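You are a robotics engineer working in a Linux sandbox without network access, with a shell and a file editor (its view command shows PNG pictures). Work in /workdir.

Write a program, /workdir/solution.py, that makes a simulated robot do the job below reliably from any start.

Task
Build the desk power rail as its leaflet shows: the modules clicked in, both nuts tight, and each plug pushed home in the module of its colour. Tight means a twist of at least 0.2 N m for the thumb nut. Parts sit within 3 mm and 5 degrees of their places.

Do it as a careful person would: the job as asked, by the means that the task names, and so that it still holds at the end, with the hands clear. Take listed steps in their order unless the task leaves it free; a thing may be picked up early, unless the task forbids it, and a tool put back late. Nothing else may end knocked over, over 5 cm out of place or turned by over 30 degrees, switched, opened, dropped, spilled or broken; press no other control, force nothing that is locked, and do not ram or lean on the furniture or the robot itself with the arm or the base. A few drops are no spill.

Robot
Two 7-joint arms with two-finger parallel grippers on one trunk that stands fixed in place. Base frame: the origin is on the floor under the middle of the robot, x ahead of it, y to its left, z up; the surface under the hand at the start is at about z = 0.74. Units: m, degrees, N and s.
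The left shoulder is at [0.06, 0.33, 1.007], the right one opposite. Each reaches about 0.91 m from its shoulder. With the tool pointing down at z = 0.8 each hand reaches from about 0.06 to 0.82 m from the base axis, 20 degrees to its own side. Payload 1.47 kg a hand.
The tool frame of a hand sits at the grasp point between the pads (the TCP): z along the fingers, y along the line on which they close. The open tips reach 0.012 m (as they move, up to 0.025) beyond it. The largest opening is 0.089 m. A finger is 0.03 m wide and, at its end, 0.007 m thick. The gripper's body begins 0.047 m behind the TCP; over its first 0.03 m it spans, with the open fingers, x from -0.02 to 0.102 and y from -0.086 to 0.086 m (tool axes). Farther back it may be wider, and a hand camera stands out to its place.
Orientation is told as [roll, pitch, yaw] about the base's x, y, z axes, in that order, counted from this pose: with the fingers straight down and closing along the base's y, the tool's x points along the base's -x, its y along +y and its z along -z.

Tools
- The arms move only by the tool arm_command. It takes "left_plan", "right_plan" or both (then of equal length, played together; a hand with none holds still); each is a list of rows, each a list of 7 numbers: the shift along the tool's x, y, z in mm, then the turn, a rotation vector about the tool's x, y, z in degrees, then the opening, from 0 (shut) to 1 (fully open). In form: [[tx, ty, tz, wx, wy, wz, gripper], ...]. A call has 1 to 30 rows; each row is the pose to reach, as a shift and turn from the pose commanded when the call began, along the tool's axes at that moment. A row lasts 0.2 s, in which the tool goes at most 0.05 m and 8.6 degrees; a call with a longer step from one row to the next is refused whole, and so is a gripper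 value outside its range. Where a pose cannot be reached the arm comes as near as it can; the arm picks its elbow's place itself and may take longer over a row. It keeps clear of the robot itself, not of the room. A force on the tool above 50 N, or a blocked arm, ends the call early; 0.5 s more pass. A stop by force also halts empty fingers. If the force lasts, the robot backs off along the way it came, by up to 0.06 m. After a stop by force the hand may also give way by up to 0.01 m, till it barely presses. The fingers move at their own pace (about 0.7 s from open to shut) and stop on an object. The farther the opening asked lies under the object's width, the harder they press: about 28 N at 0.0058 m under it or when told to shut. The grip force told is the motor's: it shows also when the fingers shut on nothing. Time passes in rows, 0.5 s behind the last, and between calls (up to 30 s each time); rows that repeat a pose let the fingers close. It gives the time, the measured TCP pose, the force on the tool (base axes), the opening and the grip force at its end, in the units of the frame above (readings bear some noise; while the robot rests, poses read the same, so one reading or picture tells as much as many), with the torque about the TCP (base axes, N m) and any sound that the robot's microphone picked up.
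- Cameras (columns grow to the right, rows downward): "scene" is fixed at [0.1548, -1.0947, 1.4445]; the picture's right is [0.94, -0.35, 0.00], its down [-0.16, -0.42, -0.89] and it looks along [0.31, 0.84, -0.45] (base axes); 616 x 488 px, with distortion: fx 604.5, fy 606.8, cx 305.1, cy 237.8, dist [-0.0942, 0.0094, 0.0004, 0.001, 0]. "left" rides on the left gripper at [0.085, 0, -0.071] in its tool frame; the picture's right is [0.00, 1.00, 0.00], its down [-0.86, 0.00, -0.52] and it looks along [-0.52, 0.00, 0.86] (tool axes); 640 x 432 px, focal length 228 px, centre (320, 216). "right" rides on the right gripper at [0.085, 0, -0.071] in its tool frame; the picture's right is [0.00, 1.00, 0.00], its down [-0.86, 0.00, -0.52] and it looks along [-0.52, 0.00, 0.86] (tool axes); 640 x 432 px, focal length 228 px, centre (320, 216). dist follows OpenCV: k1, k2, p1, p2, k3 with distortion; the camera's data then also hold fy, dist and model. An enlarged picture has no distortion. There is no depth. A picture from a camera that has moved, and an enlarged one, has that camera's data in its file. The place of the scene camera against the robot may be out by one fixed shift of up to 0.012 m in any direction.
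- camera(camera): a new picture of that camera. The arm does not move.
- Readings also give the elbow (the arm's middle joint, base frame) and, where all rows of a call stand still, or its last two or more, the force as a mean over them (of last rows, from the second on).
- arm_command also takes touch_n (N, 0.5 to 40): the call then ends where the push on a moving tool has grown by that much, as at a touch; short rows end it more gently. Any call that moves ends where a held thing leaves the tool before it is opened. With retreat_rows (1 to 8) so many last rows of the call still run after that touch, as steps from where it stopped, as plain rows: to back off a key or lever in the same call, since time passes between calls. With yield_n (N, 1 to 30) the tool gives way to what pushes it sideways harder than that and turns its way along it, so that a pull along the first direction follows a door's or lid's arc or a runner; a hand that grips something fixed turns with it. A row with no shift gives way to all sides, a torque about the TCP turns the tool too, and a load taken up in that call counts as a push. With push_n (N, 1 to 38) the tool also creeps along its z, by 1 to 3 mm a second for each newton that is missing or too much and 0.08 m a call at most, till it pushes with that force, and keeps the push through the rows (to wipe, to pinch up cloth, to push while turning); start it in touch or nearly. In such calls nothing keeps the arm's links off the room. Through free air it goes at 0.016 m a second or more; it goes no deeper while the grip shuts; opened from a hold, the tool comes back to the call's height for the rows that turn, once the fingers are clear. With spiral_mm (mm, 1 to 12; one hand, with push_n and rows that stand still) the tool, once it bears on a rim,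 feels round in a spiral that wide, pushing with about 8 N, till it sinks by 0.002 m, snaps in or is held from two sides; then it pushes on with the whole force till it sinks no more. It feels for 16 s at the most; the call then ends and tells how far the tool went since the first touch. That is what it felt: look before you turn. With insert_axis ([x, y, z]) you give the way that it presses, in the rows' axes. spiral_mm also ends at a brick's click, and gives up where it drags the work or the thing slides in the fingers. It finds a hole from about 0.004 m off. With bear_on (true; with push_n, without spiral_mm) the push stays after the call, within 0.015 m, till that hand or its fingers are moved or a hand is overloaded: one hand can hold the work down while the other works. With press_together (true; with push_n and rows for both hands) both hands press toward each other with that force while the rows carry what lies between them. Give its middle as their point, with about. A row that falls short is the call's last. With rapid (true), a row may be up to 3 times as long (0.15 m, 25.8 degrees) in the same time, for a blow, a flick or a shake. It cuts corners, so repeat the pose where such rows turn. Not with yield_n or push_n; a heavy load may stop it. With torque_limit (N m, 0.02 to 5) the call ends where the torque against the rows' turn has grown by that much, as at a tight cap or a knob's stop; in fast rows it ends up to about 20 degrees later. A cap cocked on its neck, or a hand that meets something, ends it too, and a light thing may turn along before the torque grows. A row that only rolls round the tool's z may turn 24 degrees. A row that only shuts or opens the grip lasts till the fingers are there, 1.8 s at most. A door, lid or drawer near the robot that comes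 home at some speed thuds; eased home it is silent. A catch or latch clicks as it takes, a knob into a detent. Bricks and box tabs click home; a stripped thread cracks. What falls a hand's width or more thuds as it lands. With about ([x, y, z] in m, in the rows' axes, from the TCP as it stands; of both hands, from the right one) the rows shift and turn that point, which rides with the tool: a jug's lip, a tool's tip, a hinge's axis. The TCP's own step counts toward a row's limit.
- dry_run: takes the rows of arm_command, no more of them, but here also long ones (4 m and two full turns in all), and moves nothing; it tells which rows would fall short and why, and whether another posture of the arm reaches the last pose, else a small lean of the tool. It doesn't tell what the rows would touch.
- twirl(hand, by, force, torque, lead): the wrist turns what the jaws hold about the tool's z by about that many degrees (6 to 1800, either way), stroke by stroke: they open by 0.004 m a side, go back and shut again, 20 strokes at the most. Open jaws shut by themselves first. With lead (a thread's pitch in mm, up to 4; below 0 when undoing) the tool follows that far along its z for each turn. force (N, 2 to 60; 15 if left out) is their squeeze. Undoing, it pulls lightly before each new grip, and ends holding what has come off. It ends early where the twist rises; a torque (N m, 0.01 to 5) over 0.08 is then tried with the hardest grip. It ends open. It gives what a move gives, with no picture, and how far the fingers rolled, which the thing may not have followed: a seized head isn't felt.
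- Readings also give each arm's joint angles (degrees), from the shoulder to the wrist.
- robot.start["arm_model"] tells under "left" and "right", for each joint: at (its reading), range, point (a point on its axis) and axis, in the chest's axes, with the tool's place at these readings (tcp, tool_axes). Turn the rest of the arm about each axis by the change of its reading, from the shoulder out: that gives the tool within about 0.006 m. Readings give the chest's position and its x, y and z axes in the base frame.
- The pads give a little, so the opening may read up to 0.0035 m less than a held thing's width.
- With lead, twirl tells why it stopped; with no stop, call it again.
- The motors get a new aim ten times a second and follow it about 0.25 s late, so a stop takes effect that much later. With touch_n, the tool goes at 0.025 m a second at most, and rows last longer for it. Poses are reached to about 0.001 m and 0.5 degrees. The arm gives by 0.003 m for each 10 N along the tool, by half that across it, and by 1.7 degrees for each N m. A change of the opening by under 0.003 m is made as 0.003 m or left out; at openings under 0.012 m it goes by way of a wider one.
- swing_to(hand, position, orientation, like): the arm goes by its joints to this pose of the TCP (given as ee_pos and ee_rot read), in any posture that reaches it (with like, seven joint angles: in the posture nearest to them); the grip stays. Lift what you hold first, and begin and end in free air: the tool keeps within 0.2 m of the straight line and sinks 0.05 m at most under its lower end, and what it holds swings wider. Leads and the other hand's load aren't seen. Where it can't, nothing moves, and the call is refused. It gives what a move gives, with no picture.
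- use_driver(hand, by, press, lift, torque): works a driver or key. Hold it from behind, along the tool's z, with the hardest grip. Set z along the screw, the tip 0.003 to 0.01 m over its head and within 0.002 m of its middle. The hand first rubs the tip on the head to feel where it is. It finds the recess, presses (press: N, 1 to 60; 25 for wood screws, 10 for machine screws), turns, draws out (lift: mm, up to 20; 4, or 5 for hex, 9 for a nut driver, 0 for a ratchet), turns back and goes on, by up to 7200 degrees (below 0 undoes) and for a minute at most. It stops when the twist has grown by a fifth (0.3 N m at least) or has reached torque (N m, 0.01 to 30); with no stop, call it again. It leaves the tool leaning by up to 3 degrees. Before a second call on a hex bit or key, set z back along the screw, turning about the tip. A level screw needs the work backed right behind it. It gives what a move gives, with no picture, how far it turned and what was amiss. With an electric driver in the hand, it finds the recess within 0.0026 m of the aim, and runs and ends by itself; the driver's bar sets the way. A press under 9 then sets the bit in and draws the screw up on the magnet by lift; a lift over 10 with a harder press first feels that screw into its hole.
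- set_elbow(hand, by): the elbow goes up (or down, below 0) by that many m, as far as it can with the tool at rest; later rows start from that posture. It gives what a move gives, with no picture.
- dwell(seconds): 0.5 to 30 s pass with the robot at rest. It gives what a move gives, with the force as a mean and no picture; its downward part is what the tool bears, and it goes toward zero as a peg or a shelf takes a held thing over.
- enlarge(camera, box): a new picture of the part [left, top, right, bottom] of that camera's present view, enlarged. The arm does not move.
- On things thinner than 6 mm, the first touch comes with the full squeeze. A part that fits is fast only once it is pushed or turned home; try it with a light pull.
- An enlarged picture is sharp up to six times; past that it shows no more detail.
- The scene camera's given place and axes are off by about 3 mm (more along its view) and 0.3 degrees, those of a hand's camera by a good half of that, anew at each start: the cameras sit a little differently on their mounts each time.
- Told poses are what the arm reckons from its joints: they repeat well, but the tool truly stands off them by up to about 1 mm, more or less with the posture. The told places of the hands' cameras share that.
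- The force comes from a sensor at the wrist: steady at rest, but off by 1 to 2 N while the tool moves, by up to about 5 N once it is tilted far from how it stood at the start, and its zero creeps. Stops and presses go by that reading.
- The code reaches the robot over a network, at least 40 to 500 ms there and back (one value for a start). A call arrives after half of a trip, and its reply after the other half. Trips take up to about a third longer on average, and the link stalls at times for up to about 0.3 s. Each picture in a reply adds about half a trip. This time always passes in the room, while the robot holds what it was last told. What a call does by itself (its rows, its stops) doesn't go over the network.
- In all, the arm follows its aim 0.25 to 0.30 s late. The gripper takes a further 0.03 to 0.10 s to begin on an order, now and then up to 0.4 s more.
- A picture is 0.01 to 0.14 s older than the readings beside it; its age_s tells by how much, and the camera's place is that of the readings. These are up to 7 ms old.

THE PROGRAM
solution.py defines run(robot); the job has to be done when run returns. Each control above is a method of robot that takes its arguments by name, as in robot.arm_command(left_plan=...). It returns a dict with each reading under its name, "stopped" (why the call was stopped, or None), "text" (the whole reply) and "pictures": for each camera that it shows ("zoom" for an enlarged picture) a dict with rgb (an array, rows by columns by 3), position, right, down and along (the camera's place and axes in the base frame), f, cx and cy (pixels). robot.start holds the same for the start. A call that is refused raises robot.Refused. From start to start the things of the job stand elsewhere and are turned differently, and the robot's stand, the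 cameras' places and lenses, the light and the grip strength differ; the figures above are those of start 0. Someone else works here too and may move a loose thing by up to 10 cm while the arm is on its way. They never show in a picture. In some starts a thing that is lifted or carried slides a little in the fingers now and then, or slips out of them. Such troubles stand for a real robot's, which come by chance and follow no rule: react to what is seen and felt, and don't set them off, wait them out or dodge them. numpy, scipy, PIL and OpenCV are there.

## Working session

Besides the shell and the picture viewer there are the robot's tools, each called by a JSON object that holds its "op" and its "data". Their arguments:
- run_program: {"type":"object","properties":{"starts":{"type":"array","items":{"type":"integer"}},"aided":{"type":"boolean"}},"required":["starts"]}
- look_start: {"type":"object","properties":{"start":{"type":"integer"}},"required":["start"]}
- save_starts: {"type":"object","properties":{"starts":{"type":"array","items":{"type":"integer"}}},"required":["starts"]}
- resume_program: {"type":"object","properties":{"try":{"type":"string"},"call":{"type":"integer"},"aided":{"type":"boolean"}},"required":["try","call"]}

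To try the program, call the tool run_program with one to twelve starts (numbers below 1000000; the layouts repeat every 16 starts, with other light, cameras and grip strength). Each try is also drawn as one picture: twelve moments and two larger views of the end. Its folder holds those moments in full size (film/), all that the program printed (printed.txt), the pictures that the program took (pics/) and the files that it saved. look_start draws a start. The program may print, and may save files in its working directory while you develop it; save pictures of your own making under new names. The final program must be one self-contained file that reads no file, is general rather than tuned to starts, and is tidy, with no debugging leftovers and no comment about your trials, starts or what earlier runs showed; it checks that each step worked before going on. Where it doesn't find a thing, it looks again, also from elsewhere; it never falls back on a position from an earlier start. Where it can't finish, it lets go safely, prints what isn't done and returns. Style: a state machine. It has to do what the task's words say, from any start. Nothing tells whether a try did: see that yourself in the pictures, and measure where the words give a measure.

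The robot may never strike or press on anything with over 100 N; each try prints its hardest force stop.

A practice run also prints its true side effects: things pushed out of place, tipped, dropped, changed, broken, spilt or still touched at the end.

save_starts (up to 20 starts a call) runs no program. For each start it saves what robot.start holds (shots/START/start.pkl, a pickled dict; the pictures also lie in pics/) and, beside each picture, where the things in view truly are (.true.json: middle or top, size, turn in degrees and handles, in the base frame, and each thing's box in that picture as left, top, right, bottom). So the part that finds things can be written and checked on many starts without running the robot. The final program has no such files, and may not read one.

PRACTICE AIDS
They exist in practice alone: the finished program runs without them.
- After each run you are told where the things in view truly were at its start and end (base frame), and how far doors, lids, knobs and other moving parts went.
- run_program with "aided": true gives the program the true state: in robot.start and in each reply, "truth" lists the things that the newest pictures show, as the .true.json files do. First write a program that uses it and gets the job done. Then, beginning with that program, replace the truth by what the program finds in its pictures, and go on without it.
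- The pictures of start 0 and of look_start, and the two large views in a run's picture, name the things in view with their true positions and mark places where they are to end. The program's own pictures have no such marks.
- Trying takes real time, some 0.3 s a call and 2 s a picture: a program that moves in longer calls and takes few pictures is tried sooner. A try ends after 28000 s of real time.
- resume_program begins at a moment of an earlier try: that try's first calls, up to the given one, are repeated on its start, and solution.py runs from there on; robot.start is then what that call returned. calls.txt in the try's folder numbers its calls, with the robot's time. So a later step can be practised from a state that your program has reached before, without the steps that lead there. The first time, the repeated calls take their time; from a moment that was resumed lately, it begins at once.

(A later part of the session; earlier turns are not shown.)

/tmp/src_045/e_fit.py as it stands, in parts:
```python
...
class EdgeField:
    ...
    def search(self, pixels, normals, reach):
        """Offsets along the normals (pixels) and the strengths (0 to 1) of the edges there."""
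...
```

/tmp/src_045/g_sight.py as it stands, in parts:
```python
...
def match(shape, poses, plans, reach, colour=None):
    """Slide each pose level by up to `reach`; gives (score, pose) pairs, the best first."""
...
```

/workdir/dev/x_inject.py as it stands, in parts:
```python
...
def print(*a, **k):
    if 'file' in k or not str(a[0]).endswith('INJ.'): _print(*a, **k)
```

```bash
cd /workdir && python3 - <<'E'
import glob,re
for f in sorted(glob.glob('runs/050_*/log.txt')):
    out=[];cur=None
    for l in open(f):
        m=re.match(r'([A-Z_]+) (.*?)  call',l)
        if m:
            cur=m.group(2)
            if cur in('red charger','usb stick','network tester','video stick','fascia') and m.group(1) in('INSERT','PRESS','SET_DOWN'): out.append(m.group(1)[:3])
        elif cur in('red charger','usb stick','network tester','video stick','fascia'):
            m=re.match(r'  move (.*) (left|right) (\w+) w(\d+) lean (\S+)',l)
            if m: out.append(f'| {m.group(1)[:3]} {m.group(3)[0]} {m.group(5)}')
            if 'heard: snap' in l: out.append('snap')
            if 'SETBACK' in l: out.append('!' if 'INJ' in l else '!!')
    print(f[14:17],' '.join(out))
E
f=runs/050_start278/log.txt; awk '/^INSERT video stick  call 1216/{p=1} /^VERIFY video stick  call 1234/{p=0} p' $f | grep -v height_over | sed -E 's/ J \[[^]]*\]//' | cut -c1-130
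```

```text
272 ! | fas f 0>0 INS | red f 0>0 INS ! ! PRE snap | usb f 0>0 INS snap ! | net f 0>0 INS snap ! | vid f 0>0 INS snap
273 | fas f 0>0 INS | red f 0>0 INS snap | usb f 0>0 INS snap ! ! | net f 5>5 ! SET | net f 0>0 INS snap | vid f 15>15 INS ! SET | vid f 60>30 INS snap
274 | fas f 0>0 INS | red f 0>0 INS snap ! | usb f 0>0 ! SET | usb f 0>0 INS snap | net f 0>0 INS ! ! !! PRE snap | vid f 0>0 INS snap !
275 ! | fas f 0>0 INS | red f 0>0 ! SET !! ! | red f 50>40 INS snap | usb f 0>0 INS snap ! | net f 0>0 INS snap | vid f 0>0 ! | vid f 0>0 INS snap
276 | fas f 0>0 INS ! | red f 0>0 INS snap | usb f 0>0 INS snap ! ! | net f 0>0 INS snap | vid f 5>5 INS snap
277 | fas f 0>0 ! | fas f 0>0 INS ! SET | fas f 2>0 INS | red f 0>0 INS snap | usb f 0>0 ! SET | usb f 0>0 INS snap | net f 0>0 INS snap | vid f 0>0 INS ! SET | vid f 0>0 INS ! SET | vid f 0>0 INS snap
278 | fas f 0>0 INS ! SET | fas f 1>0 ! | fas f 0>0 INS | red f 0>0 ! | red f 0>0 INS snap ! | usb f 0>0 INS snap | net f 5>5 ! | net f 5>5 ! | net f 5>5 INS snap | vid f 15>15 INS INS INS ! SET | vid f 60>30 INS PRE !! ! | vid f 57>10 INS snap
282 | fas f 0>0 ! SET | fas f 0>0 INS | red f 5>5 INS snap | usb f 5>5 INS ! SET | usb f 0>0 INS snap ! ! | net f 5>5 INS ! SET | net f 0>0 INS snap | vid f 10>10 INS snap ! !
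INSERT video stick  call 1216 t2888 real 4074
    #1217 t2890 r arm5 {'touch_n': 5} [ 529.3 -208.5  841.9] [-0.2, -29.7, -89.7] F [-0.4, 0.1, 0.7] gap 26.1/28 ['stopped in row 
    #1218 t2892 r arm5 {'push_n': 8} [ 528.9 -208.2  841.8] [0.2, -29.9, -89.8] F [0.2, 0.3, 8.3] gap 26.1/27 
    #1219 t2893 r arm5 {'push_n': 8} [ 528.9 -208.2  841.8] [0.2, -29.9, -89.8] F [0.2, 0.3, 8.4] gap 26.1/28 
    #1220 t2900 r arm30 {'push_n': 8} [ 528.9 -208.1  841.8] [0.2, -29.9, -89.8] F [-1.0, 1.3, 9.0] gap 26.1/27 
    #1221 t2902 r arm5 {'push_n': 8} [ 528.9 -208.3  841.9] [0.3, -29.9, -89.9] F [0.5, 0.5, 6.4] gap 26.1/28 
    #1222 t2909 r arm30 {'push_n': 8} [ 527.8 -207.4  842. ] [0.6, -29.6, -89.9] F [1.8, 2.7, 7.2] gap 26.1/28 
    #1223 t2912 r arm15 {'push_n': 8} [ 528.3 -207.1  841.8] [0.2, -29.8, -89.8] F [-0.9, 1.0, 7.2] gap 26.1/28 
    #1224 t2914 r arm5 {'push_n': 8} [ 528.3 -207.1  841.8] [0.2, -29.9, -89.8] F [-1.2, 1.3, 9.0] gap 26.1/27 
    #1225 t2921 r arm30 {'push_n': 8} [ 524.8 -208.2  841.8] [0.6, -29.4, -89.8] F [0.4, 4.0, 8.3] gap 26.1/28 
    #1226 t2928 r arm30 {'push_n': 8} [ 527.8 -209.2  839.9] [0.2, -30.0, -90.0] F [-1.6, -1.3, 8.1] gap 26.1/28 
    #1227 t2930 r arm5 {'push_n': 6} [ 527.9 -209.2  839.9] [0.2, -29.9, -89.9] F [-0.6, -1.0, 4.2] gap 26.1/28 
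    #1228 t2932 r arm5 {'push_n': 15} [ 527.4 -209.2  839.9] [0.8, -30.0, -90.3] F [0.4, -0.6, 15.5] gap 26.1/28 
    #1229 t2933 r arm5 {'push_n': 22} [ 527.2 -210.8  839. ] [0.9, -30.2, -90.4] F [0.4, -2.7, 21.8] gap 26.1/27 
    #1230 t2935 r arm5 {'push_n': 28} [ 527.1 -215.3  836. ] [1.0, -30.6, -90.7] F [0.7, -7.1, 25.6] gap 26.1/28 
    #1231 t2937 r arm5 {'push_n': 33} [ 526.9 -220.3  830.4] [1.2, -30.6, -90.8] F [1.3, -11.2, 30.1] gap 26.1/28 
    #1232 t2939 r arm5 {'push_n': 2} [ 527.1 -220.8  830.7] [0.2, -29.8, -89.9] F [0.9, -0.8, 2.8] gap 26.1/28 
    #1233 t2940 r arm1  [ 526.6 -220.4  830.1] [0.2, -29.8, -89.9] F [0.1, 0.7, 0.0] gap 33.9/0 
    #1234 t2942 r arm6  [ 526.3 -220.2  875.1] [0.2, -29.8, -89.9] F [0.5, 0.5, -0.1] gap 33.9/0 
```

```bash
cd /workdir && f=runs/050_start278/log.txt; grep calibrate $f; awk '/^LOCATE video stick/{p=1} /^SET_DOWN video stick/{exit} p' $f | grep -v "picture\|^CHOOSE" | awk '/^(LOCATE|ALIGN)/{v=1} /^(PICK|INSERT)/{v=0} !(v && /^    #/)' | sed -E "s/ J \[[^]]*\]//; s/ t[0-9]+ / /; s/\{'(push|touch)_n': ([0-9]+)\}/\1\2/" | cut -c1-112 | uniq
```

```text
  calibrate True [-0.5  0.2  3.6] r[-0. -0. -0.]
  calibrate True [ 0.2  0.4 -2. ] r[-0.  0.  0.]
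LOCATE video stick  call 1118 real 3492
  located [710.2  44.3 794.8] tilt 0 head -90 True
PLAN video stick  call 1124 real 3503
  move video stick left final w26 lean 15>15 goal [ 529.3 -233.9  791.8] r[  0.    0.  -90.2]
PICK video stick  call 1124 real 3505
    #1125 l arm17  [710.4  48.7 859.7] [0.4, -14.7, -90.1] F [0.2, 1.2, 1.7] gap 40.2/0 
  pose_under_hand 0.68 moved [ 0.4  1.2 -0.2]
    #1127 l arm4  [710.5  50.  839.8] [0.4, -14.7, -90.2] F [-0.1, 1.2, 2.0] gap 40.2/0 
    #1128 l arm6 touch5 [710.6  50.3 814.1] [0.4, -14.7, -90.1] F [0.1, 1.1, 1.9] gap 40.2/0 
    #1129 l arm1  [710.6  49.8 814.5] [0.4, -14.7, -90.2] F [0.3, 1.2, 2.0] gap 26.1/27 
    #1130 l arm5  [710.7  50.5 836.7] [0.4, -14.7, -90.1] F [0.2, 1.2, 1.7] gap 26.1/28 
ALIGN video stick  call 1130 real 3520
  held_pose 0.73 shift(tool) [ 0.6 -0.   0.4] r[ 0.   0.1 -0. ]
  sight_rail 0.69 off [ 0.3 -0.4 -0.9] r[0.  0.  0.4]
  held_pose 0.68 shift(tool) [ 0. -0.  0.] r[-0. -0.  0.]
  sight_rail 0.70 off [ 0.3 -0.3 -0.8] r[0.  0.  0.3]
INSERT video stick  call 1135 real 3541
  height_over_seat 20.7
    #1136 l arm5 touch5 [ 530.1 -229.7  835.9] [-0.1, -15.0, -90.1] F [0.1, 1.0, 2.6] gap 26.1/27 ['stopped in r
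  height_over_seat 8.9
    #1137 l arm5 push8 [ 529.4 -229.1  835.2] [0.3, -15.4, -90.2] F [1.5, -0.7, 6.5] gap 26.1/27 
  height_over_seat 8.2
    #1138 l arm3 touch5 [ 529.4 -229.1  834.7] [0.2, -15.3, -90.1] F [2.2, -1.3, 1.9] gap 26.1/28 ['stopped in r
  height_over_seat 7.7
    #1139 l arm5 push8 [ 528.8 -228.5  834.9] [0.6, -15.8, -90.3] F [2.4, -2.1, 7.2] gap 26.1/27 
  height_over_seat 8.0
    #1140 l arm3 touch5 [ 528.7 -228.8  834.1] [0.4, -15.7, -90.3] F [2.0, -1.2, 1.7] gap 26.1/28 ['stopped in r
  height_over_seat 7.2
    #1141 l arm5 push8 [ 528.2 -228.4  834.2] [1.0, -15.8, -90.0] F [4.5, -3.7, 7.9] gap 26.1/28 
  height_over_seat 7.3
    #1142 l arm5 push8 [ 528.3 -228.5  834.2] [0.8, -15.7, -89.9] F [3.1, -2.9, 7.7] gap 26.1/27 
    #1143 l arm30 push8 [ 528.3 -228.5  834. ] [0.7, -15.6, -89.9] F [3.0, -2.7, 7.8] gap 26.1/28 
  height_over_seat 7.1
    #1144 l arm5 push8 [ 528.4 -228.7  834. ] [0.6, -15.4, -89.9] F [1.7, -0.7, 7.1] gap 26.1/27 
    #1145 l arm30 push8 [ 528.3 -229.   833.9] [0.7, -15.1, -89.9] F [3.0, 1.5, 8.3] gap 26.1/28 
    #1146 l arm15 push8 [ 528.5 -228.8  833.9] [0.5, -15.3, -90.1] F [1.0, -0.4, 7.6] gap 26.1/28 
  height_over_seat 6.9
    #1147 l arm5 push8 [ 528.4 -228.8  833.9] [0.5, -15.3, -90.0] F [1.3, 0.5, 8.6] gap 26.1/28 
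    #1148 l arm30 push8 [ 528.1 -229.1  834. ] [0.9, -14.9, -89.9] F [3.4, 3.1, 9.8] gap 26.1/27 
    #1149 l arm30 push8 [ 528.7 -228.5  834. ] [0.5, -15.3, -90.1] F [1.2, -0.4, 7.3] gap 26.1/28 
  height_over_seat 7.0
    #1150 l arm5 push2 [ 528.9 -228.9  834.1] [0.1, -14.9, -89.9] F [1.0, 0.4, 2.3] gap 26.1/27 
  height_over_seat 7.1
    #1151 l arm2  [ 528.8 -228.9  838.8] [0.1, -14.8, -89.9] F [0.1, 1.1, 1.5] gap 26.1/27 
    #1152 l arm2  [ 528.6 -228.7  842.7] [0.1, -14.9, -89.9] F [-0.3, 1.0, 1.6] gap 26.1/28 
    #1153 l arm5  [ 529.2 -227.8  864.4] [0.1, -14.9, -89.9] F [0.3, 1.1, 1.3] gap 26.1/27 
ALIGN video stick  call 1153 real 3687
  held_pose 0.74 shift(tool) [ 0.  0. -0.] r[-0.  0.  0.]
  sight_rail 0.59 off [ 0.2  0.9 -0.5] r[0.  0.  0.3]
  held_pose 0.76 shift(tool) [-0.  0. -0.] r[-0.  0.  0.]
  sight_rail 0.65 off [ 0.2 -0.1 -1.1] r[0.  0.  0.3]
INSERT video stick  call 1158 real 3701
  height_over_seat 20.1
    #1159 l arm5 touch5 [ 529.9 -228.9  834.8] [-0.2, -15.2, -90.3] F [0.1, 1.5, 1.9] gap 26.1/27 ['stopped in r
  height_over_seat 8.1
    #1160 l arm5 push8 [ 529.6 -228.8  834.8] [0.1, -15.4, -90.4] F [0.4, 1.9, 7.6] gap 26.1/28 
  height_over_seat 8.2
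    #1161 l arm3 touch5 [ 529.2 -228.4  834.7] [0.4, -15.7, -90.4] F [1.0, 0.6, 2.6] gap 26.1/27 ['stopped in ro
  height_over_seat 8.1
    #1162 l arm5 push8 [ 528.7 -228.   835.1] [0.4, -15.7, -90.4] F [1.8, -0.1, 7.6] gap 26.1/28 
  height_over_seat 8.5
    #1163 l arm3 touch5 [ 528.7 -228.   833.8] [0.3, -15.7, -90.4] F [2.5, -1.0, 2.6] gap 26.1/28 ['stopped in r
  height_over_seat 7.2
    #1164 l arm5 push8 [ 528.3 -227.2  834. ] [0.9, -16.3, -90.6] F [5.0, -3.5, 7.8] gap 26.1/27 
  height_over_seat 7.4
    #1165 l arm5 push8 [ 528.6 -227.5  834. ] [0.6, -15.9, -90.6] F [2.3, -0.9, 7.9] gap 26.1/27 
    #1166 l arm30 push8 [ 528.6 -227.7  833.9] [0.5, -15.7, -90.4] F [1.6, 0.2, 8.8] gap 26.1/28 
  height_over_seat 7.3
    #1167 l arm5 push8 [ 528.6 -227.7  833.9] [0.4, -15.6, -90.4] F [1.8, -0.1, 7.7] gap 26.1/27 
    #1168 l arm30 push8 [ 528.3 -228.   834. ] [0.6, -15.5, -90.3] F [3.2, 0.7, 9.4] gap 26.1/27 
    #1169 l arm15 push8 [ 528.4 -227.9  833.9] [0.4, -15.6, -90.4] F [2.4, -0.4, 6.9] gap 26.1/28 
  height_over_seat 7.3
    #1170 l arm5 push8 [ 528.5 -227.7  833.9] [0.4, -15.7, -90.4] F [1.6, -0.8, 8.2] gap 26.1/28 
    #1171 l arm30 push8 [ 528.  -228.3  834. ] [0.9, -15.4, -90.3] F [4.6, 2.9, 10.4] gap 26.1/27 
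    #1172 l arm30 push8 [ 528.5 -227.6  833.9] [0.3, -15.7, -90.4] F [1.2, -0.7, 7.9] gap 26.1/26 
  height_over_seat 7.3
    #1173 l arm5 push2 [ 528.7 -228.   834.1] [0.0, -15.2, -90.3] F [0.4, 0.3, 1.3] gap 26.1/28 
  height_over_seat 7.4
    #1174 l arm2  [ 528.9 -227.8  839. ] [0.0, -15.2, -90.3] F [-0.4, 1.3, 1.3] gap 26.1/27 
    #1175 l arm2  [ 528.7 -228.   842.7] [0.0, -15.2, -90.3] F [0.1, 1.3, 1.7] gap 26.1/27 
    #1176 l arm4  [ 528.2 -227.7  864.5] [0.0, -15.2, -90.3] F [-0.4, 1.3, 1.7] gap 26.1/27 
ALIGN video stick  call 1176 real 3841
  held_pose 0.71 shift(tool) [ 0. -0. -0.] r[ 0.  0. -0.]
  sight_rail 0.63 off [ 0.1  0.6 -0.8] r[0.  0.  0.4]
  held_pose 0.70 shift(tool) [-0.1  0.  -0. ] r[-0. -0.  0.]
  sight_rail 0.57 off [ 0.1  1.4 -0.3] r[0.  0.  0.2]
INSERT video stick  call 1181 real 3856
  height_over_seat 20.9
    #1182 l arm5 touch5 [ 529.5 -228.   834.9] [0.0, -15.2, -89.8] F [-0.2, 1.5, 1.8] gap 26.1/27 ['stopped in r
  height_over_seat 7.5
    #1183 l arm5 push8 [ 529.3 -227.7  834.7] [0.4, -15.7, -89.9] F [1.0, 0.5, 7.6] gap 26.1/28 
  height_over_seat 7.4
    #1184 l arm5 push8 [ 529.3 -227.7  834.7] [0.4, -15.7, -89.9] F [0.7, 0.3, 7.7] gap 26.1/28 
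    #1185 l arm30 push8 [ 528.7 -227.7  833.8] [0.4, -15.5, -90.1] F [0.0, 0.0, 7.7] gap 26.1/28 
  height_over_seat 6.5
    #1186 l arm5 push8 [ 528.7 -227.7  833.8] [0.4, -15.5, -90.1] F [0.0, 0.1, 7.6] gap 26.1/27 
    #1187 l arm30 push8 [ 528.6 -228.2  833.7] [0.5, -15.2, -90.0] F [0.1, 3.2, 9.5] gap 26.1/28 
    #1188 l arm15 push8 [ 528.7 -227.7  833.7] [0.4, -15.5, -90.0] F [0.1, 0.1, 8.2] gap 26.1/27 
  height_over_seat 6.4
    #1189 l arm5 push6 [ 528.8 -227.9  833.7] [0.2, -15.3, -90.0] F [-0.3, 1.2, 6.3] gap 26.1/27 
    #1190 l arm4 push15 [ 528.6 -227.6  833.6] [0.6, -15.8, -90.1] F [-0.7, 1.6, 13.9] gap 26.1/27 
  !!SETBACK INSERT video stick INJ
RECOVER video stick  call 1190 real 3929
    #1191 l arm2  [ 528.5 -227.6  833.6] [0.6, -15.7, -90.1] F [0.9, -0.4, 9.3] gap 26.1/27 
    #1192 l arm2  [ 528.5 -227.4  833.6] [0.6, -15.7, -90.1] F [3.0, -2.4, 3.9] gap 26.1/27 
    #1193 l arm5  [ 526.8 -224.9  852.7] [0.0, -15.0, -89.9] F [-0.4, 1.2, 1.6] gap 26.1/28 
  held_pose 0.72 shift(tool) [0. 0. 0.] r[-0.  0.  0.]
```

```bash
cd /workdir && ls runs/0[2-5]*/log.txt | cut -c6-8 | uniq -c | tr '\n' ' '; python3 - <<'E'
import glob,re,collections
P=('red charger','usb stick','network tester','video stick')
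res=collections.defaultdict(list)
for f in sorted(glob.glob('runs/0[2-5]*/log.txt')+glob.glob('runs/01[89]*/log.txt')):
    cur=None
    for l in open(f):
        m=re.match(r'([A-Z_]+) (.*?)  call',l)
        if m:
            if cur: cur['next']=m.group(1); cur=None
            if m.group(1)=='INSERT' and m.group(2) in P:
                cur=dict(run=f[5:8]+f[14:17],h=[],snap=0,inj=False,next=''); res[m.group(2)].append(cur)
        elif cur:
            if 'height_over_seat' in l: cur['h'].append(float(l.split()[-1]))
            if 'heard: snap' in l: cur['snap']=int(re.search(r"push_n': (\d+)",l).group(1)) if 'push_n' in l else 1
            if 'INJ' in l: cur['inj']=True
for p in P:
    r=[c for c in res[p] if not c['inj'] and c['h']]
    print(p,len(r),'snapped at h:',sorted(c['h'][-1] for c in r if c['snap']),'N',collections.Counter(c['snap'] for c in r))
    print('   rim heights before a drop:',sorted(max(c['h'][2:]) for c in r if c['snap'] and len(c['h'])>2 and max(c['h'][2:])-c['h'][-1]>1.2))
    print('   others',[(c['run'],c['h'][-1],c['next']) for c in r if not c['snap']])
E
```

```text
      7 020       7 021       1 022       7 023       7 024       3 028       1 029       1 030       2 031       1 032       8 033       1 037       1 038       1 039       1 040       1 041       1 042       1 043       1 044       1 049       8 050 red charger 43 snapped at h: [3.9, 4.1, 4.3, 4.4, 4.5, 4.5, 4.5, 4.5, 4.5, 4.6, 4.6, 4.6, 4.7, 4.7, 4.8, 4.9, 4.9, 4.9, 5.0, 5.0, 5.1, 5.1, 5.3, 5.3, 5.4, 5.5, 5.6, 5.7, 5.7, 5.9, 5.9, 5.9, 6.1, 6.3, 7.5, 8.8, 9.4, 9.6, 9.7, 9.9, 9.9, 10.4, 10.8] N Counter({22: 24, 28: 12, 33: 7})
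   rim heights before a drop: [16.0]
   others []
usb stick 42 snapped at h: [2.8, 3.2, 3.9, 4.2, 4.3, 4.4, 4.6, 4.6, 4.8, 4.8, 4.8, 4.9, 4.9, 5.0, 5.0, 5.1, 5.1, 5.3, 5.3, 5.4, 5.5, 5.5, 5.7, 5.8, 5.9, 5.9, 6.0, 6.0, 6.0, 6.1, 6.1, 6.2, 6.2, 6.3, 6.3, 6.4, 6.8, 7.0, 7.3, 7.4] N Counter({22: 22, 15: 8, 33: 6, 28: 4, 0: 2})
   rim heights before a drop: [6.4, 6.5, 6.6, 7.0, 7.4, 8.4, 8.6, 8.6, 8.6, 8.7, 8.9, 9.1, 9.6, 9.6, 10.0]
   others [('02048/', 0.0, 'VERIFY'), ('02148/', -7.2, 'RECOVER')]
network tester 43 snapped at h: [1.2, 2.0, 2.7, 2.9, 3.3, 3.4, 4.2, 4.2, 4.3, 4.4, 4.5, 4.6, 4.6, 4.6, 4.6, 4.7, 4.8, 4.8, 4.8, 5.0, 5.0, 5.1, 5.1, 5.2, 5.3, 5.4, 5.4, 5.4, 5.5, 5.7, 5.7, 5.8, 6.0, 6.0, 6.1, 6.2, 6.2, 6.2, 6.2, 6.3, 6.5] N Counter({22: 28, 15: 13, 0: 2})
   rim heights before a drop: [6.7, 6.9, 6.9, 7.1, 7.9, 8.0, 8.4, 9.1, 9.1, 9.4, 11.2, 12.4, 12.6, 13.6, 14.3]
   others [('02160/', 11.1, 'ALIGN'), ('02160/', 11.5, 'ALIGN')]
video stick 46 snapped at h: [4.2, 4.2, 4.5, 4.6, 4.9, 5.0, 5.0, 5.1, 5.2, 5.2, 5.3, 5.3, 5.4, 5.5, 5.5, 5.6, 5.6, 5.6, 5.6, 5.8, 5.8, 5.8, 5.8, 5.8, 5.8, 5.9, 5.9, 5.9, 5.9, 5.9, 6.0, 6.0, 6.0, 6.0, 6.1, 6.1, 6.1, 6.2, 6.3, 6.5, 6.6, 6.8] N Counter({28: 22, 33: 18, 0: 4, 38: 1, 22: 1})
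   rim heights before a drop: [6.5, 6.8, 7.1, 7.2, 7.4, 7.5, 7.7, 7.9, 8.0, 8.1, 8.4, 8.4, 9.0, 9.4]
   others [('028230', 7.1, 'ALIGN'), ('050278', 7.1, 'ALIGN'), ('050278', 7.4, 'ALIGN'), ('050278', 5.3, 'VERIFY')]
```

```bash
cd /workdir && ls && ls src dev && wc -l src/* && grep -n "def find_way_in" -A60 src/j_job.py
```

```text
dev
log.txt
pics
runs
shots
solution.py
src
start0
tools_truth.py
view
dev:
base.py
brief.sh
build.py
common.py
dbg.py
e1.py
e2.py
e3.py
e4.py
e5.py
e6.py
ed.py
ins.py
last.py
lib.py
lint.py
map.py
models0.py
mont.py
probe_head.txt
seg.py
sheet.py
show.py
summ.py
t1.py
t10.py
t11.py
t12.py
t13.py
t14.py
t15.py
t16.py
t17.py
t2.py
t20.py
t21.py
t22.py
t23.py
t24.py
t25.py
t26.py
t27.py
t28.py
t3.py
t30.py
t31.py
t32.py
t33.py
t34.py
t35.py
t36.py
t37.py
t38.py
t39.py
t4.py
t40.py
t41.py
t42.py
t43.py
t43s.py
t44.py
t45.py
t46.py
t47.py
t48.py
t49.py
t5.py
t50.py
t51.py
t52.py
t53.py
t6.py
t60.py
t61.py
t62.py
t63.py
t64.py
t65.py
t66.py
t67.py
t68.py
t7.py
t70.py
t71.py
t72.py
t8.py
t9.py
wrap.py
x_drop.py
x_first.py
x_inject.py
x_probe.py
x_rev.py
x_short.py
x_slid.py
x_sw3.py
x_sw4.py
x_swing.py
x_swing2.py
x_two.py
x_ups.py

src:
a_geom.py
b_kin.py
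c_arm.py
d_shape.py
e_fit.py
f_kit.py
g_sight.py
h_bench.py
i_plan.py
j_job.py
   102 src/a_geom.py
    66 src/b_kin.py
   272 src/c_arm.py
   147 src/d_shape.py
   107 src/e_fit.py
   157 src/f_kit.py
   365 src/g_sight.py
   305 src/h_bench.py
   283 src/i_plan.py
   529 src/j_job.py
  2333 total
184:    def find_way_in(self):
185-        """Lower the part, feeling round if it bears on a rim; a plug's short pin is always felt in."""
186-        kind = self.part.kind
187-        found = self.sink() and kind != "plug"
188-        for radius, margin in () if kind == "module" else ((3, 0.9), (4.5, 0.4), (6, 0)):
189-            if not found:
190-                self.arm.push(8)
191-                self.arm.rub(radius)
192-                found = self.inside(self.height_over_seat() + margin) if kind == "plug" else self.sink()
193-        return found
194-
195-    def push_home(self, aside=0.0, floor=0.0):
196-        """Nudge the part (mm) along the rail, then push ever harder till it snaps or the tool is under the floor."""
197-        self.arm.push(6, aside * MM * self.bench.rail[:3, 0])
198-        for force in PUSHES:
199-            self.arm.push(force)
200-            if force > 20 and (self.snapped() or self.arm.tool[2, 3] < floor):
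201-                break
202-        self.arm.unload()
203-
204-    def back_out(self, bias):
205-        """Lift the part off its seat, to be lined up anew and this much (mm) farther along the rail."""
206-        self.arm.unload()
207-        self.tries, self.bias = self.tries + 1, self.bias + bias
208-        if self.tries >= TRIES_PER_MOVE:
209-            raise Setback(f"the {self.part.name} does not go in")
210-        if self.part.kind == "plug" and not self.part.sure_of_way:
211-            self.move = self.move._replace(hold=HALF_TURN @ self.move.hold)
212-        self.lift_off(FITTINGS[self.part.kind].entry + 16 - self.height_over_seat())
213-        return State.ALIGN
214-
215-    def screw_down(self, nut, degrees):
216-        """Turn a nut that sits on its stud until it is tight; tells whether it is."""
217-        tips = np.append(nut.pose[:2, 3], self.bench.seat(nut)[2, 3] + 9 * MM)
218-        arm, tool = self.planner.upright(tips, 37 * MM, range(0, 360, 45), self.arm)
219-        self.travel(arm, shifted(tool, 25 * MM * Z), 37 * MM)
220-        if arm.feel(-25 * MM * Z, 6):
221-            raise Setback("the fingers met something beside the nut")
222-        for _ in range(6):
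223-            tight = arm.twirl(degrees, lead=1.0, torque=NUT_TORQUE)
224-            level = pose(tool[:3, 3], align(arm.aim[:3, 2], -Z) @ arm.aim[:3, :3])
225-            arm.set_opening(37 * MM)
226-            arm.line(shifted(level, HOVER * Z if tight else 0))
227-            if tight:
228-                return True
229-        raise Setback("the nut does not come tight")
230-
231-    # The states
232-
233-    def prepare(self):
234-        for arm in self.arms:
235-            arm.swing(arm.home)
236-        for arm in self.arms:
237-            for x, y in ((0.32, 0.10), (0.30, 0.25), (0.34, 0.0)):
238-                self.travel(arm, pose([x, arm.sign * y, 0.86], hand_down(180, 10)), FULL_GAP)
239-                if arm.calibrate():
240-                    break
241-        return State.FIND_RAIL
242-
243-    def find_rail(self):
244-        for x, y in ((0.55, 0), (0.55, -0.15), (0.55, 0.15), (0.48, 0)):
```

```bash
cd /workdir && cat src/j_job.py
```

```text
# ------------------------------------------------------------ the state machine

SETBACKS_PER_PART, MOVES_PER_PART, TRIES_PER_MOVE = 10, 14, 4
SQUEEZE, NUT_TORQUE = 8 * MM, 0.3
HEAVIEST, PUSHES = 2.8, (15, 22, 28, 33, 38, 38)
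SNAPPING = ("module", "plug")

# A picture that shows nothing of use can leave a fit without a solution; that is a setback like any other.
MISHAPS = (Setback, ValueError, IndexError, cv2.error)


class State(enum.Enum):
    PREPARE = "park the arms and calibrate the hand cameras"
    FIND_RAIL = "find the rail"
    SURVEY = "look over the bench for the loose parts"
    CHOOSE = "take up the leaflet's next step"
    LOCATE = "look closely at the part"
    PLAN = "choose a grasp and where the part goes"
    PICK = "take the part"
    SET_DOWN = "set the part on the table for a better grasp"
    ALIGN = "line the part up over its seat"
    INSERT = "put the part in"
    PRESS = "press the part home with the finger tips"
    TIGHTEN = "screw a nut tight"
    VERIFY = "see that the part sits in its place"
    RECOVER = "free the hand after a setback"
    FINISH = "clear the hands and report"
    DONE = "done"


class Job:
    """Builds the rail; each state is the method of its name and returns the next state."""

    def __init__(self, robot):
        self.link, self.bench = Link(robot), Bench()
        self.arms = [Arm(self.link, side) for side in HANDS]
        self.planner = Planner(self.bench, self.arms)
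        self.arm, self.part, self.move = self.arms[0], None, None
        self.bench_changed = False
        self.setbacks = self.moves = self.tries = self.presses = 0
        self.bias, self.seat, self.trouble = 0.0, None, None

    def run(self, state=State.PREPARE):
        while state is not State.DONE:
            try:
                state = getattr(self, state.name.lower())()
            except MISHAPS as setback:
                self.trouble = f"could not {state.value}: {setback}"
                print(f"Setback with the {self.part.name if self.part else 'rail'}, {self.trouble}.")
                self.setbacks += 1
                self.planner.whim = min(0.3 * (self.setbacks - 1), 1.2)
                state = State.RECOVER if self.setbacks < SETBACKS_PER_PART + 4 else State.FINISH

    # Helpers of the states

    def travel(self, arm, goal, gap=None):
        """Bring an arm's tool to a pose, with the other arm parked, and there have this opening."""
        if arm is not self.arm:
            self.travel(self.arm, self.arm.home)
            self.arm = arm
        if gap is not None:
            arm.opening = min(arm.opening, gap)
        load = self.move if arm.holding else None
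        rows = None if arm.awry and not load else self.planner.route(arm, goal, load)
        for rise in (0, 0.06, 0.12):
            if rows is None:
                arm.untangle(rise)
                rows = self.planner.route(arm, goal, load)
        if rows is None:
            raise Setback("there is no way to the pose")
        arm.arrive(rows)
        if gap is not None:
            arm.set_opening(gap)

    def jitter(self):
        """A level shift that makes a second look differ from the first."""
        return 0.06 * (self.planner.vary(3) - self.planner.whim / 2) * [1, 1, 0]

    def look_from(self, arm, eye, yaw):
        """Bring an arm's camera as near to a place as it reaches, with the hand turned about this way."""
        eye, tools, costs = eye + self.jitter(), [], []
        inward = unit((arm.chain.shoulder - eye) * [1, 1, 0])
        for extra, back in itertools.product((0, 15, -15, 30, -30), (0, 0.04, 0.08, 0.12)):
            R = hand_down(yaw + extra, 15)
            tools.append(pose(eye + back * inward - R @ arm.mount[:3, 3], R))
            costs.append(abs(extra) / 25 + 12 * back)
        self.travel(arm, tools[np.argmin(self.planner.strain(arm, np.array(tools), 0) + costs)], FULL_GAP)

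    def look_at(self, places):
        """Two close pictures of each place."""
        pictures = []
        for place in places:
            arm, tools = self.planner.viewpoints(place)
            for tool in tools:
                self.travel(arm, tool, FULL_GAP)
                pictures.append(arm.close_up(place, 0.16))
        return pictures

    def look_at_part(self, part, T):
        ends = (-0.16, 0.16) if part.kind == "fascia" else (0,)
        return self.look_at([apply(T, part.shape.middle + end * X) for end in ends])

    def lost(self, part, reason):
        """A setback after which the part is sought anew, with less trust in the place where it seemed to be."""
        self.bench.decoys.append((part.looks, part.middle))
        self.bench_changed, part.delivered, self.presses = True, False, 0
        part.forget()
        return Setback(reason)

    def gripping(self):
        """Whether the fingers stand at the width by which the part is to be held."""
        return abs(self.arm.gap - self.move.width) < 4 * MM

    def check_grip(self):
        """Make sure that the part is still held as before; the fingers close up on one that has slid off a step."""
        if not self.arm.pinching:
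            raise Dropped("the part slipped from the fingers")
        if not self.gripping():
            self.move = self.move._replace(width=self.arm.gap)
            self.arm.set_opening(self.arm.gap - SQUEEZE)
            raise Setback("the part has slid in the fingers")

    def see_load(self, also=None):
        """Measure anew how the part sits in the fingers, in a picture that may also show a place."""
        arm, part = self.arm, self.move.part
        middle = apply(arm.tool @ inverse(self.move.hold), part.shape.middle)
        if part.kind == "fascia":
            picture = arm.picture()
        else:
            centre = middle if also is None else 0.6 * middle + 0.4 * also
            picture = arm.close_up(centre, 0.06 + 1.6 * part.shape.radius)
        self.check_grip()
        score, T = held_pose(part, self.move.hold, picture)
        if score > 0.2:
            self.move = self.move._replace(hold=inverse(T) @ picture.tool)
        return score > 0.2, picture

    def let_go(self):
        """Open the fingers a little and draw them off the part."""
        arm = self.arm
        arm.holding, self.move.part.delivered = False, self.move.final
        arm.set_opening(self.move.width + (8 if self.move.final else 12) * MM)
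        arm.withdraw(HOVER * way_out(arm.aim))

    def lift_off(self, height):
        """Raise the part (mm), out of the rail with a light pull first; one that holds there is left in it."""
        arm, part, start = self.arm, self.move.part, self.arm.aim
        in_rail = self.bench.within(CHANNEL.bounds, apply(start @ inverse(self.move.hold), part.shape.middle))
        for rise in (4, 8, height) if in_rail else (height,):
            arm.play(arm.path(shifted(start, rise * MM * Z), step=8 * MM))
            if in_rail and arm.force[2] < -HEAVIEST:
                arm.play(arm.path(start, step=8 * MM))
                arm.unload()
                part.pose = arm.tool @ inverse(self.move.hold)
                self.let_go()
                part.delivered = True
                raise Setback(f"the {part.name} is caught in the rail")

    def height_over_seat(self):
        return ((self.arm.tool @ inverse(self.move.hold))[2, 3] - self.seat[2, 3]) / MM

    def inside(self, height):
        """Whether the part has found its way in, at this height (mm) over its seat."""
        return height + self.part.shape.bounds[0, 2] / MM < FITTINGS[self.part.kind].inside

    def snapped(self):
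        """Whether the part has been heard to snap in since it was taken up."""
        self.part.fast |= self.link.snapped and self.part.kind in SNAPPING
        return self.part.fast

    def sink(self):
        """Lower the part until it bears on something; tells whether it has found its way in."""
        for _ in range(3):
            self.arm.feel(-(self.height_over_seat() + 1.5) * MM * Z, 5)
            if self.inside(self.height_over_seat()):
                return True
            self.arm.push(8)
            if self.arm.force[2] > 6:
                break
        return self.inside(self.height_over_seat())

    def find_way_in(self):
        """Lower the part, feeling round if it bears on a rim; a plug's short pin is always felt in."""
        kind = self.part.kind
        found = self.sink() and kind != "plug"
        for radius, margin in () if kind == "module" else ((3, 0.9), (4.5, 0.4), (6, 0)):
            if not found:
                self.arm.push(8)
                self.arm.rub(radius)
                found = self.inside(self.height_over_seat() + margin) if kind == "plug" else self.sink()
        return found

    def push_home(self, aside=0.0, floor=0.0):
        """Nudge the part (mm) along the rail, then push ever harder till it snaps or the tool is under the floor."""
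        self.arm.push(6, aside * MM * self.bench.rail[:3, 0])
        for force in PUSHES:
            self.arm.push(force)
            if force > 20 and (self.snapped() or self.arm.tool[2, 3] < floor):
                break
        self.arm.unload()

    def back_out(self, bias):
        """Lift the part off its seat, to be lined up anew and this much (mm) farther along the rail."""
        self.arm.unload()
        self.tries, self.bias = self.tries + 1, self.bias + bias
        if self.tries >= TRIES_PER_MOVE:
            raise Setback(f"the {self.part.name} does not go in")
        if self.part.kind == "plug" and not self.part.sure_of_way:
            self.move = self.move._replace(hold=HALF_TURN @ self.move.hold)
        self.lift_off(FITTINGS[self.part.kind].entry + 16 - self.height_over_seat())
        return State.ALIGN

    def screw_down(self, nut, degrees):
        """Turn a nut that sits on its stud until it is tight; tells whether it is."""
        tips = np.append(nut.pose[:2, 3], self.bench.seat(nut)[2, 3] + 9 * MM)
        arm, tool = self.planner.upright(tips, 37 * MM, range(0, 360, 45), self.arm)
        self.travel(arm, shifted(tool, 25 * MM * Z), 37 * MM)
        if arm.feel(-25 * MM * Z, 6):
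            raise Setback("the fingers met something beside the nut")
        for _ in range(6):
            tight = arm.twirl(degrees, lead=1.0, torque=NUT_TORQUE)
            level = pose(tool[:3, 3], align(arm.aim[:3, 2], -Z) @ arm.aim[:3, :3])
            arm.set_opening(37 * MM)
            arm.line(shifted(level, HOVER * Z if tight else 0))
            if tight:
                return True
        raise Setback("the nut does not come tight")

    # The states

    def prepare(self):
        for arm in self.arms:
            arm.swing(arm.home)
        for arm in self.arms:
            for x, y in ((0.32, 0.10), (0.30, 0.25), (0.34, 0.0)):
                self.travel(arm, pose([x, arm.sign * y, 0.86], hand_down(180, 10)), FULL_GAP)
                if arm.calibrate():
                    break
        return State.FIND_RAIL

    def find_rail(self):
        for x, y in ((0.55, 0), (0.55, -0.15), (0.55, 0.15), (0.48, 0)):
            self.look_from(self.arms[y <= 0], np.array([x, y, 1.15]), 180)
            score, rail = find_rail(self.arm.picture())
            if score > 0.25:
                self.bench.rail = rail
                pictures = self.look_at(apply(rail, [[0.13, 0, 0.01], [-0.13, 0, 0.01]]))
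                rail, score = fit(NESTED_RAIL, rail, pictures, WIDE + WIDE[2:] + FINE, (20, 20, 10, 0.05, 0.05, 5))
                self.bench.rail = rail if score > 0.3 else None
                if score > 0.3:
                    return State.SURVEY
        raise Setback("the rail is not to be seen")

    def survey(self):
        bench, pictures = self.bench, []
        for arm in sorted(self.arms, key=lambda arm: arm is not self.arm):
            views = []
            for out in (0.07, 0.21, 0.35, 0.48):
                eye = np.array([0.59, bench.rail[1, 3] + arm.sign * out, 1.1])
                self.look_from(arm, eye, -90 * arm.sign)
                views.append(arm.picture((320, 135), 1.6))
            if not arm.balance.any():
                arm.balance[:] = bench.white_balance(views)
            pictures += views
        for part in bench.parts:
            if part.delivered:
                continue
            if part.kind == "fascia":
                score, T = bench.find_fascia(part, pictures)
                part.pose = T if score > 0.2 else None
            elif part.pose is not None and not bench.still_there(part, pictures):
                part.forget()
            if part.kind == "plug" and part.pose is None:
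                part.pose = bench.in_holder(part, pictures)
        bench.find_missing(pictures)
        self.bench_changed = False
        return State.CHOOSE

    def choose(self):
        waiting = [part for part in self.bench.parts if not part.placed]
        if not waiting:
            return State.FINISH
        part = waiting[0]
        if part is not self.part:
            self.part, self.planner.whim, self.link.snapped = part, 0.0, False
            self.setbacks = self.moves = self.presses = 0
        if part.delivered:
            return State.VERIFY
        twins = [twin for twin in waiting if twin.looks == part.looks and twin.pose is not None]
        if not twins:
            self.bench_changed = True
            raise Setback(f"the {part.name} is not to be seen")
        if part.pose is None or not self.moves:
            twin = min(twins, key=lambda twin: (twin.middle - self.bench.rail[:3, 3]) @ self.bench.rail[:3, 0])
            part.pose, twin.pose, part.last_seen, twin.last_seen = twin.pose, part.pose, twin.last_seen, part.last_seen
        return State.LOCATE

    def locate(self):
        bench, part = self.bench, self.part
        pictures, place = self.look_at_part(part, part.pose), part.middle
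        if part.kind == "fascia":
            score, T = settle_fascia(part.pose, pictures, bench.screens(place, part, span=0.3))
            seen, rail = bench.sight_rail(bench.rail[:3, 3], pictures, [(FASCIA, T)], reach=0.25)
            T = bench.rail @ inverse(rail) @ T if seen > 0.25 else T
        elif part.kind == "plug":
            T = bench.in_holder(part, pictures)
            part.sure_of_way = T is not None
            score, T = (1.0, T) if T is not None else bench.examine(part, place, pictures, reach=32 * MM)
        else:
            score, T = bench.examine(part, place, pictures)
        if score < max(0.27 - 0.02 * self.setbacks, 0.19):
            raise self.lost(part, f"the {part.name} is not where it was seen")
        if part.label:
            labelled = right_way_round(part, T, pictures)
            part.sure_of_way, T = labelled is not None, T if labelled is None else labelled
        elif part.kind == "plug":
            T = min(T, T @ HALF_TURN, key=lambda way: apart(way, part.pose)[1])
        part.pose = tidy(part, T)
        for other in self.neighbours(part):
            if len(bench.showing(other.middle, pictures)) > 1:
                score, T = bench.examine(other, other.middle, pictures, reach=8 * MM, good=0.4)
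                other.pose = tidy(other, T) if score > 0.4 else other.pose
        return State.PLAN

    def neighbours(self, part):
        """The loose parts that lie close enough to get in the fingers' way, the nearest first."""
        loose = [other for other in self.bench.parts if other is not part and other.pose is not None
                 and not other.placed and other.kind not in ("plug", "fascia")]
        ranked = sorted(((np.linalg.norm(other.middle - part.middle), other) for other in loose), key=first)
        return [other for distance, other in ranked if distance < 75 * MM]

    def plan(self):
        self.moves += 1
        if self.moves > MOVES_PER_PART:
            self.trouble = f"the {self.part.name} could not be brought to its place"
            return State.FINISH
        self.planner.whim = max(self.planner.whim, min(0.2 * (self.moves - 3), 1.2))
        self.move = self.planner.next_move(self.part, self.part.sure_of_way or not self.part.label)
        for other in self.neighbours(self.part):
            self.move = self.move or self.planner.next_move(other, False)
        if self.move is None:
            raise Setback(f"there is no room to grasp the {self.part.name}")
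        return State.PICK

    def pick(self):
        part, arm, hold, width, opening = self.move[:5]
        grasp = part.pose @ hold
        self.travel(arm, shifted(grasp, HOVER * way_out(grasp)), opening)
        picture = arm.picture() if part.kind == "fascia" else arm.close_up(part.middle, 0.11)
        score, T = pose_under_hand(part, picture, self.bench.screens(part.middle, part, span=part.shape.radius + 0.06))
        if score < 0.2 or apart(T, part.pose)[0] > 5 * MM:
            raise Setback(f"the {part.name} has moved")
        part.pose, grasp = T, T @ hold
        arm.line(shifted(grasp, 25 * MM * way_out(grasp)))
        if arm.feel(grasp[:3, 3] - arm.aim[:3, 3], 5) and apart(arm.tool, grasp)[0] > 2.5 * MM:
            self.bench_changed = self.setbacks > 0
            raise Setback("the fingers met something")
        self.move = self.move._replace(hold=pose((inverse(T) @ arm.tool)[:3, 3], hold[:3, :3]))
        arm.set_opening(width - SQUEEZE)
        if not self.gripping():
            arm.set_opening(max(opening, arm.gap + 6 * MM))
            raise self.lost(part, f"the fingers missed the {part.name}")
        arm.holding, self.tries, self.bias = True, 0, 0.5 * (part.kind == "module")
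        self.move = self.move._replace(hold=centred(self.move.hold, hold))
        self.lift_off(22)
        return State.ALIGN if self.move.final else State.SET_DOWN

    def set_down(self):
        arm, part = self.arm, self.move.part
        self.travel(arm, shifted(self.move.goal @ self.move.hold, 25 * MM * Z))
        self.see_load()
        drop = part.shape.lowest(arm.tool @ inverse(self.move.hold)) - part.shape.lowest(self.move.goal)
        arm.feel(-(drop + 6 * MM) * Z, 3)
        self.check_grip()
        part.pose = lying_flat(part.shape, arm.tool @ inverse(self.move.hold), [part.shape.lowest(self.move.goal)])
        self.let_go()
        return State.SURVEY if self.bench_changed else State.CHOOSE

    def align(self):
        arm, part, bench = self.arm, self.part, self.bench
        fitting, goal = FITTINGS[part.kind], self.move.goal
        self.travel(arm, shifted(goal @ self.move.hold, (fitting.entry + 16) * MM * Z))
        for height in (fitting.entry + 4, fitting.entry):
            seen, picture = self.see_load(goal[:3, 3])
            load = picture.tool @ inverse(self.move.hold)
            along = 0.01 if part.kind == "fascia" else 2.0
            score, rail = bench.sight_rail(goal[:3, 3], [picture], [(part.shape, load)], along)
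            if not seen or score < 0.15:
                raise Setback("the part or its seat is not to be made out")
            seat = rail @ inverse(bench.rail) @ goal
            if part.kind == "nut":
                seat = pose(seat[:3, 3], align(load[:3, 2], Z) @ load[:3, :3])
            tool = shifted(seat, self.bias * MM * rail[:3, 0]) @ self.move.hold
            gap = bench.room(part).clearance(hand_boxes(self.move.width), [bench.rail @ inverse(rail) @ tool])[0]
            if gap < -0.5 * MM:
                raise Setback("the part has shifted too far in the fingers")
            arm.line(shifted(tool, height * MM * Z))
        self.seat = seat
        return State.INSERT

    def insert(self):
        arm, part, hold = self.arm, self.part, self.move.hold
        if not self.find_way_in():
            return self.back_out(1.0 * (part.kind == "module"))
        home = (self.seat @ hold)[2, 3]
        if part.kind == "module":
            self.push_home(-self.bias - 0.4, home + 2.5 * MM)
            if not self.snapped() and self.height_over_seat() < 2.5:
                self.push_home(-3.5, home + 2.5 * MM)
            if not self.snapped() and self.height_over_seat() > 6:
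                return self.back_out(0.0)
        elif part.kind == "plug":
            on_pin = self.height_over_seat() > 2.5
            self.push_home(floor=home - 2 * MM)
            if not on_pin and not self.snapped():
                raise Setback(f"the {part.name} is not held as it seemed to be")
        else:
            arm.unload()
        part.pose = arm.tool @ inverse(hold)
        self.let_go()
        return State.TIGHTEN if part.kind == "nut" else State.VERIFY

    def press(self):
        part = self.part
        self.presses += 1
        along, _, height = apply(inverse(self.bench.seat(part)), part.pose[:3, 3]) / MM
        on_ridge = part.kind == "module" and not part.fast and height < 3
        wide = part.kind == "module" and part.shape.bounds[1, 0] > 20 * MM
        top = apply(part.pose, [0, 0, part.shape.boxes[:2 if part.kind == "module" else 1, 1, 2].max()])
        arm, tool = self.planner.upright(top, 28 * MM * wide, (90, -90), self.arm)
        self.travel(arm, shifted(tool, 15 * MM * Z), 28 * MM * wide)
        if arm.feel(-19 * MM * Z):
            arm.push(6)
            self.push_home(on_ridge * (3.5 if along < -1 else -3.5))
        elif not part.fast:
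            raise self.lost(part, f"the {part.name} is not under the fingers")
        arm.withdraw(HOVER * Z)
        return State.VERIFY

    def tighten(self):
        self.presses += 1
        self.part.fast = self.screw_down(self.part, 1800)
        for nut in self.bench.parts:
            if nut.kind == "nut" and nut.placed:
                self.screw_down(nut, 180)
        return State.VERIFY

    def verify(self):
        bench, part = self.bench, self.part
        offset = bench.offset_from_seat(part, self.look_at_part(part, bench.seat(part)))
        seat, fast, pressed_twice = bench.seat(part), self.snapped(), self.presses > 1
        shift, tilt, height = (np.inf,) * 3 if offset is None else \
            (np.linalg.norm(offset[:2, 3]) / MM, angle(offset[:3, 2], Z), offset[2, 3] / MM)
        straight = shift < 2.8 and tilt < 4.5
        home = straight and height < FITTINGS[part.kind].home
        if fast:
            part.placed = home or offset is None or pressed_twice
        elif part.kind == "module":
            part.placed = pressed_twice and home and height < 0.8
        else:
            part.placed = home and part.kind in ("block", "fascia")
        if part.placed:
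            part.pose = pose([*part.pose[:2, 3], seat[2, 3]], seat[:3, :3]) if part.kind == "nut" else seat
            return State.SURVEY if self.bench_changed else State.CHOOSE
        part.pose = seat if offset is None else seat @ offset
        if part.kind == "nut" and (fast or straight and self.inside(height)):
            return State.TIGHTEN
        if part.kind in SNAPPING and (fast or shift < 4.5 and tilt < 9 and self.inside(height) and not pressed_twice):
            return State.PRESS
        if part.kind == "plug" and pressed_twice and not part.sure_of_way:
            part.pose = part.pose @ HALF_TURN
        part.delivered, self.presses = False, 0
        if offset is None and part.kind != "fascia":
            part.forget()
        return State.SURVEY if offset is None else State.LOCATE

    def recover(self):
        arm, move = self.arm, self.move
        arm.aim = pose(arm.tool[:3, 3], arm.aim[:3, :3]) if apart(arm.tool, arm.aim)[1] < 2 else arm.tool
        if arm.holding and not arm.pinching:
            part = move.part
            part.pose, arm.holding, self.bench_changed = arm.tool @ inverse(move.hold), False, True
            part.delivered = move.final and np.linalg.norm((part.pose - move.goal)[:2, 3]) < 10 * MM
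            if not part.delivered and part.kind != "fascia":
                part.forget()
        elif arm.holding and move.final and self.snapped():
            self.let_go()
        elif arm.holding:
            with contextlib.suppress(OutOfReach):
                self.lift_off(30)
            self.see_load()
            move = self.planner.put_away(self.move) if self.setbacks < SETBACKS_PER_PART + 2 else None
            if move is None:
                return State.FINISH
            self.move = move
            return State.SET_DOWN
        elif arm.pinching:
            arm.set_opening(arm.gap + 8 * MM)
        if arm.aim[2, 3] < 0.95:
            arm.withdraw(HOVER * way_out(arm.aim))
        if self.setbacks >= SETBACKS_PER_PART:
            return State.FINISH
        if self.bench.rail is None:
            return State.PREPARE
        return State.SURVEY if self.part is None or self.bench_changed and not self.part.delivered else State.CHOOSE

    def finish(self):
        try:
            if self.arm.holding:
                self.arm.feel(-0.2 * Z)
                self.let_go()
            self.travel(self.arm, self.arm.home)
        except MISHAPS as setback:
            print(f"The hand could not be parked: {setback}")
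        missing = [part.name for part in self.bench.parts if not part.placed]
        print(f"Not done ({self.trouble}): {', '.join(missing)}." if missing else "The power rail is built.")
        return State.DONE


def centred(hold, planned):
    """A hold after the closing fingers have brought the part to their middle."""
    closing = planned[:3, 1]
    return shifted(hold, closing * (closing @ (planned - hold)[:3, 3]))


def run(robot):
    Job(robot).run()
```

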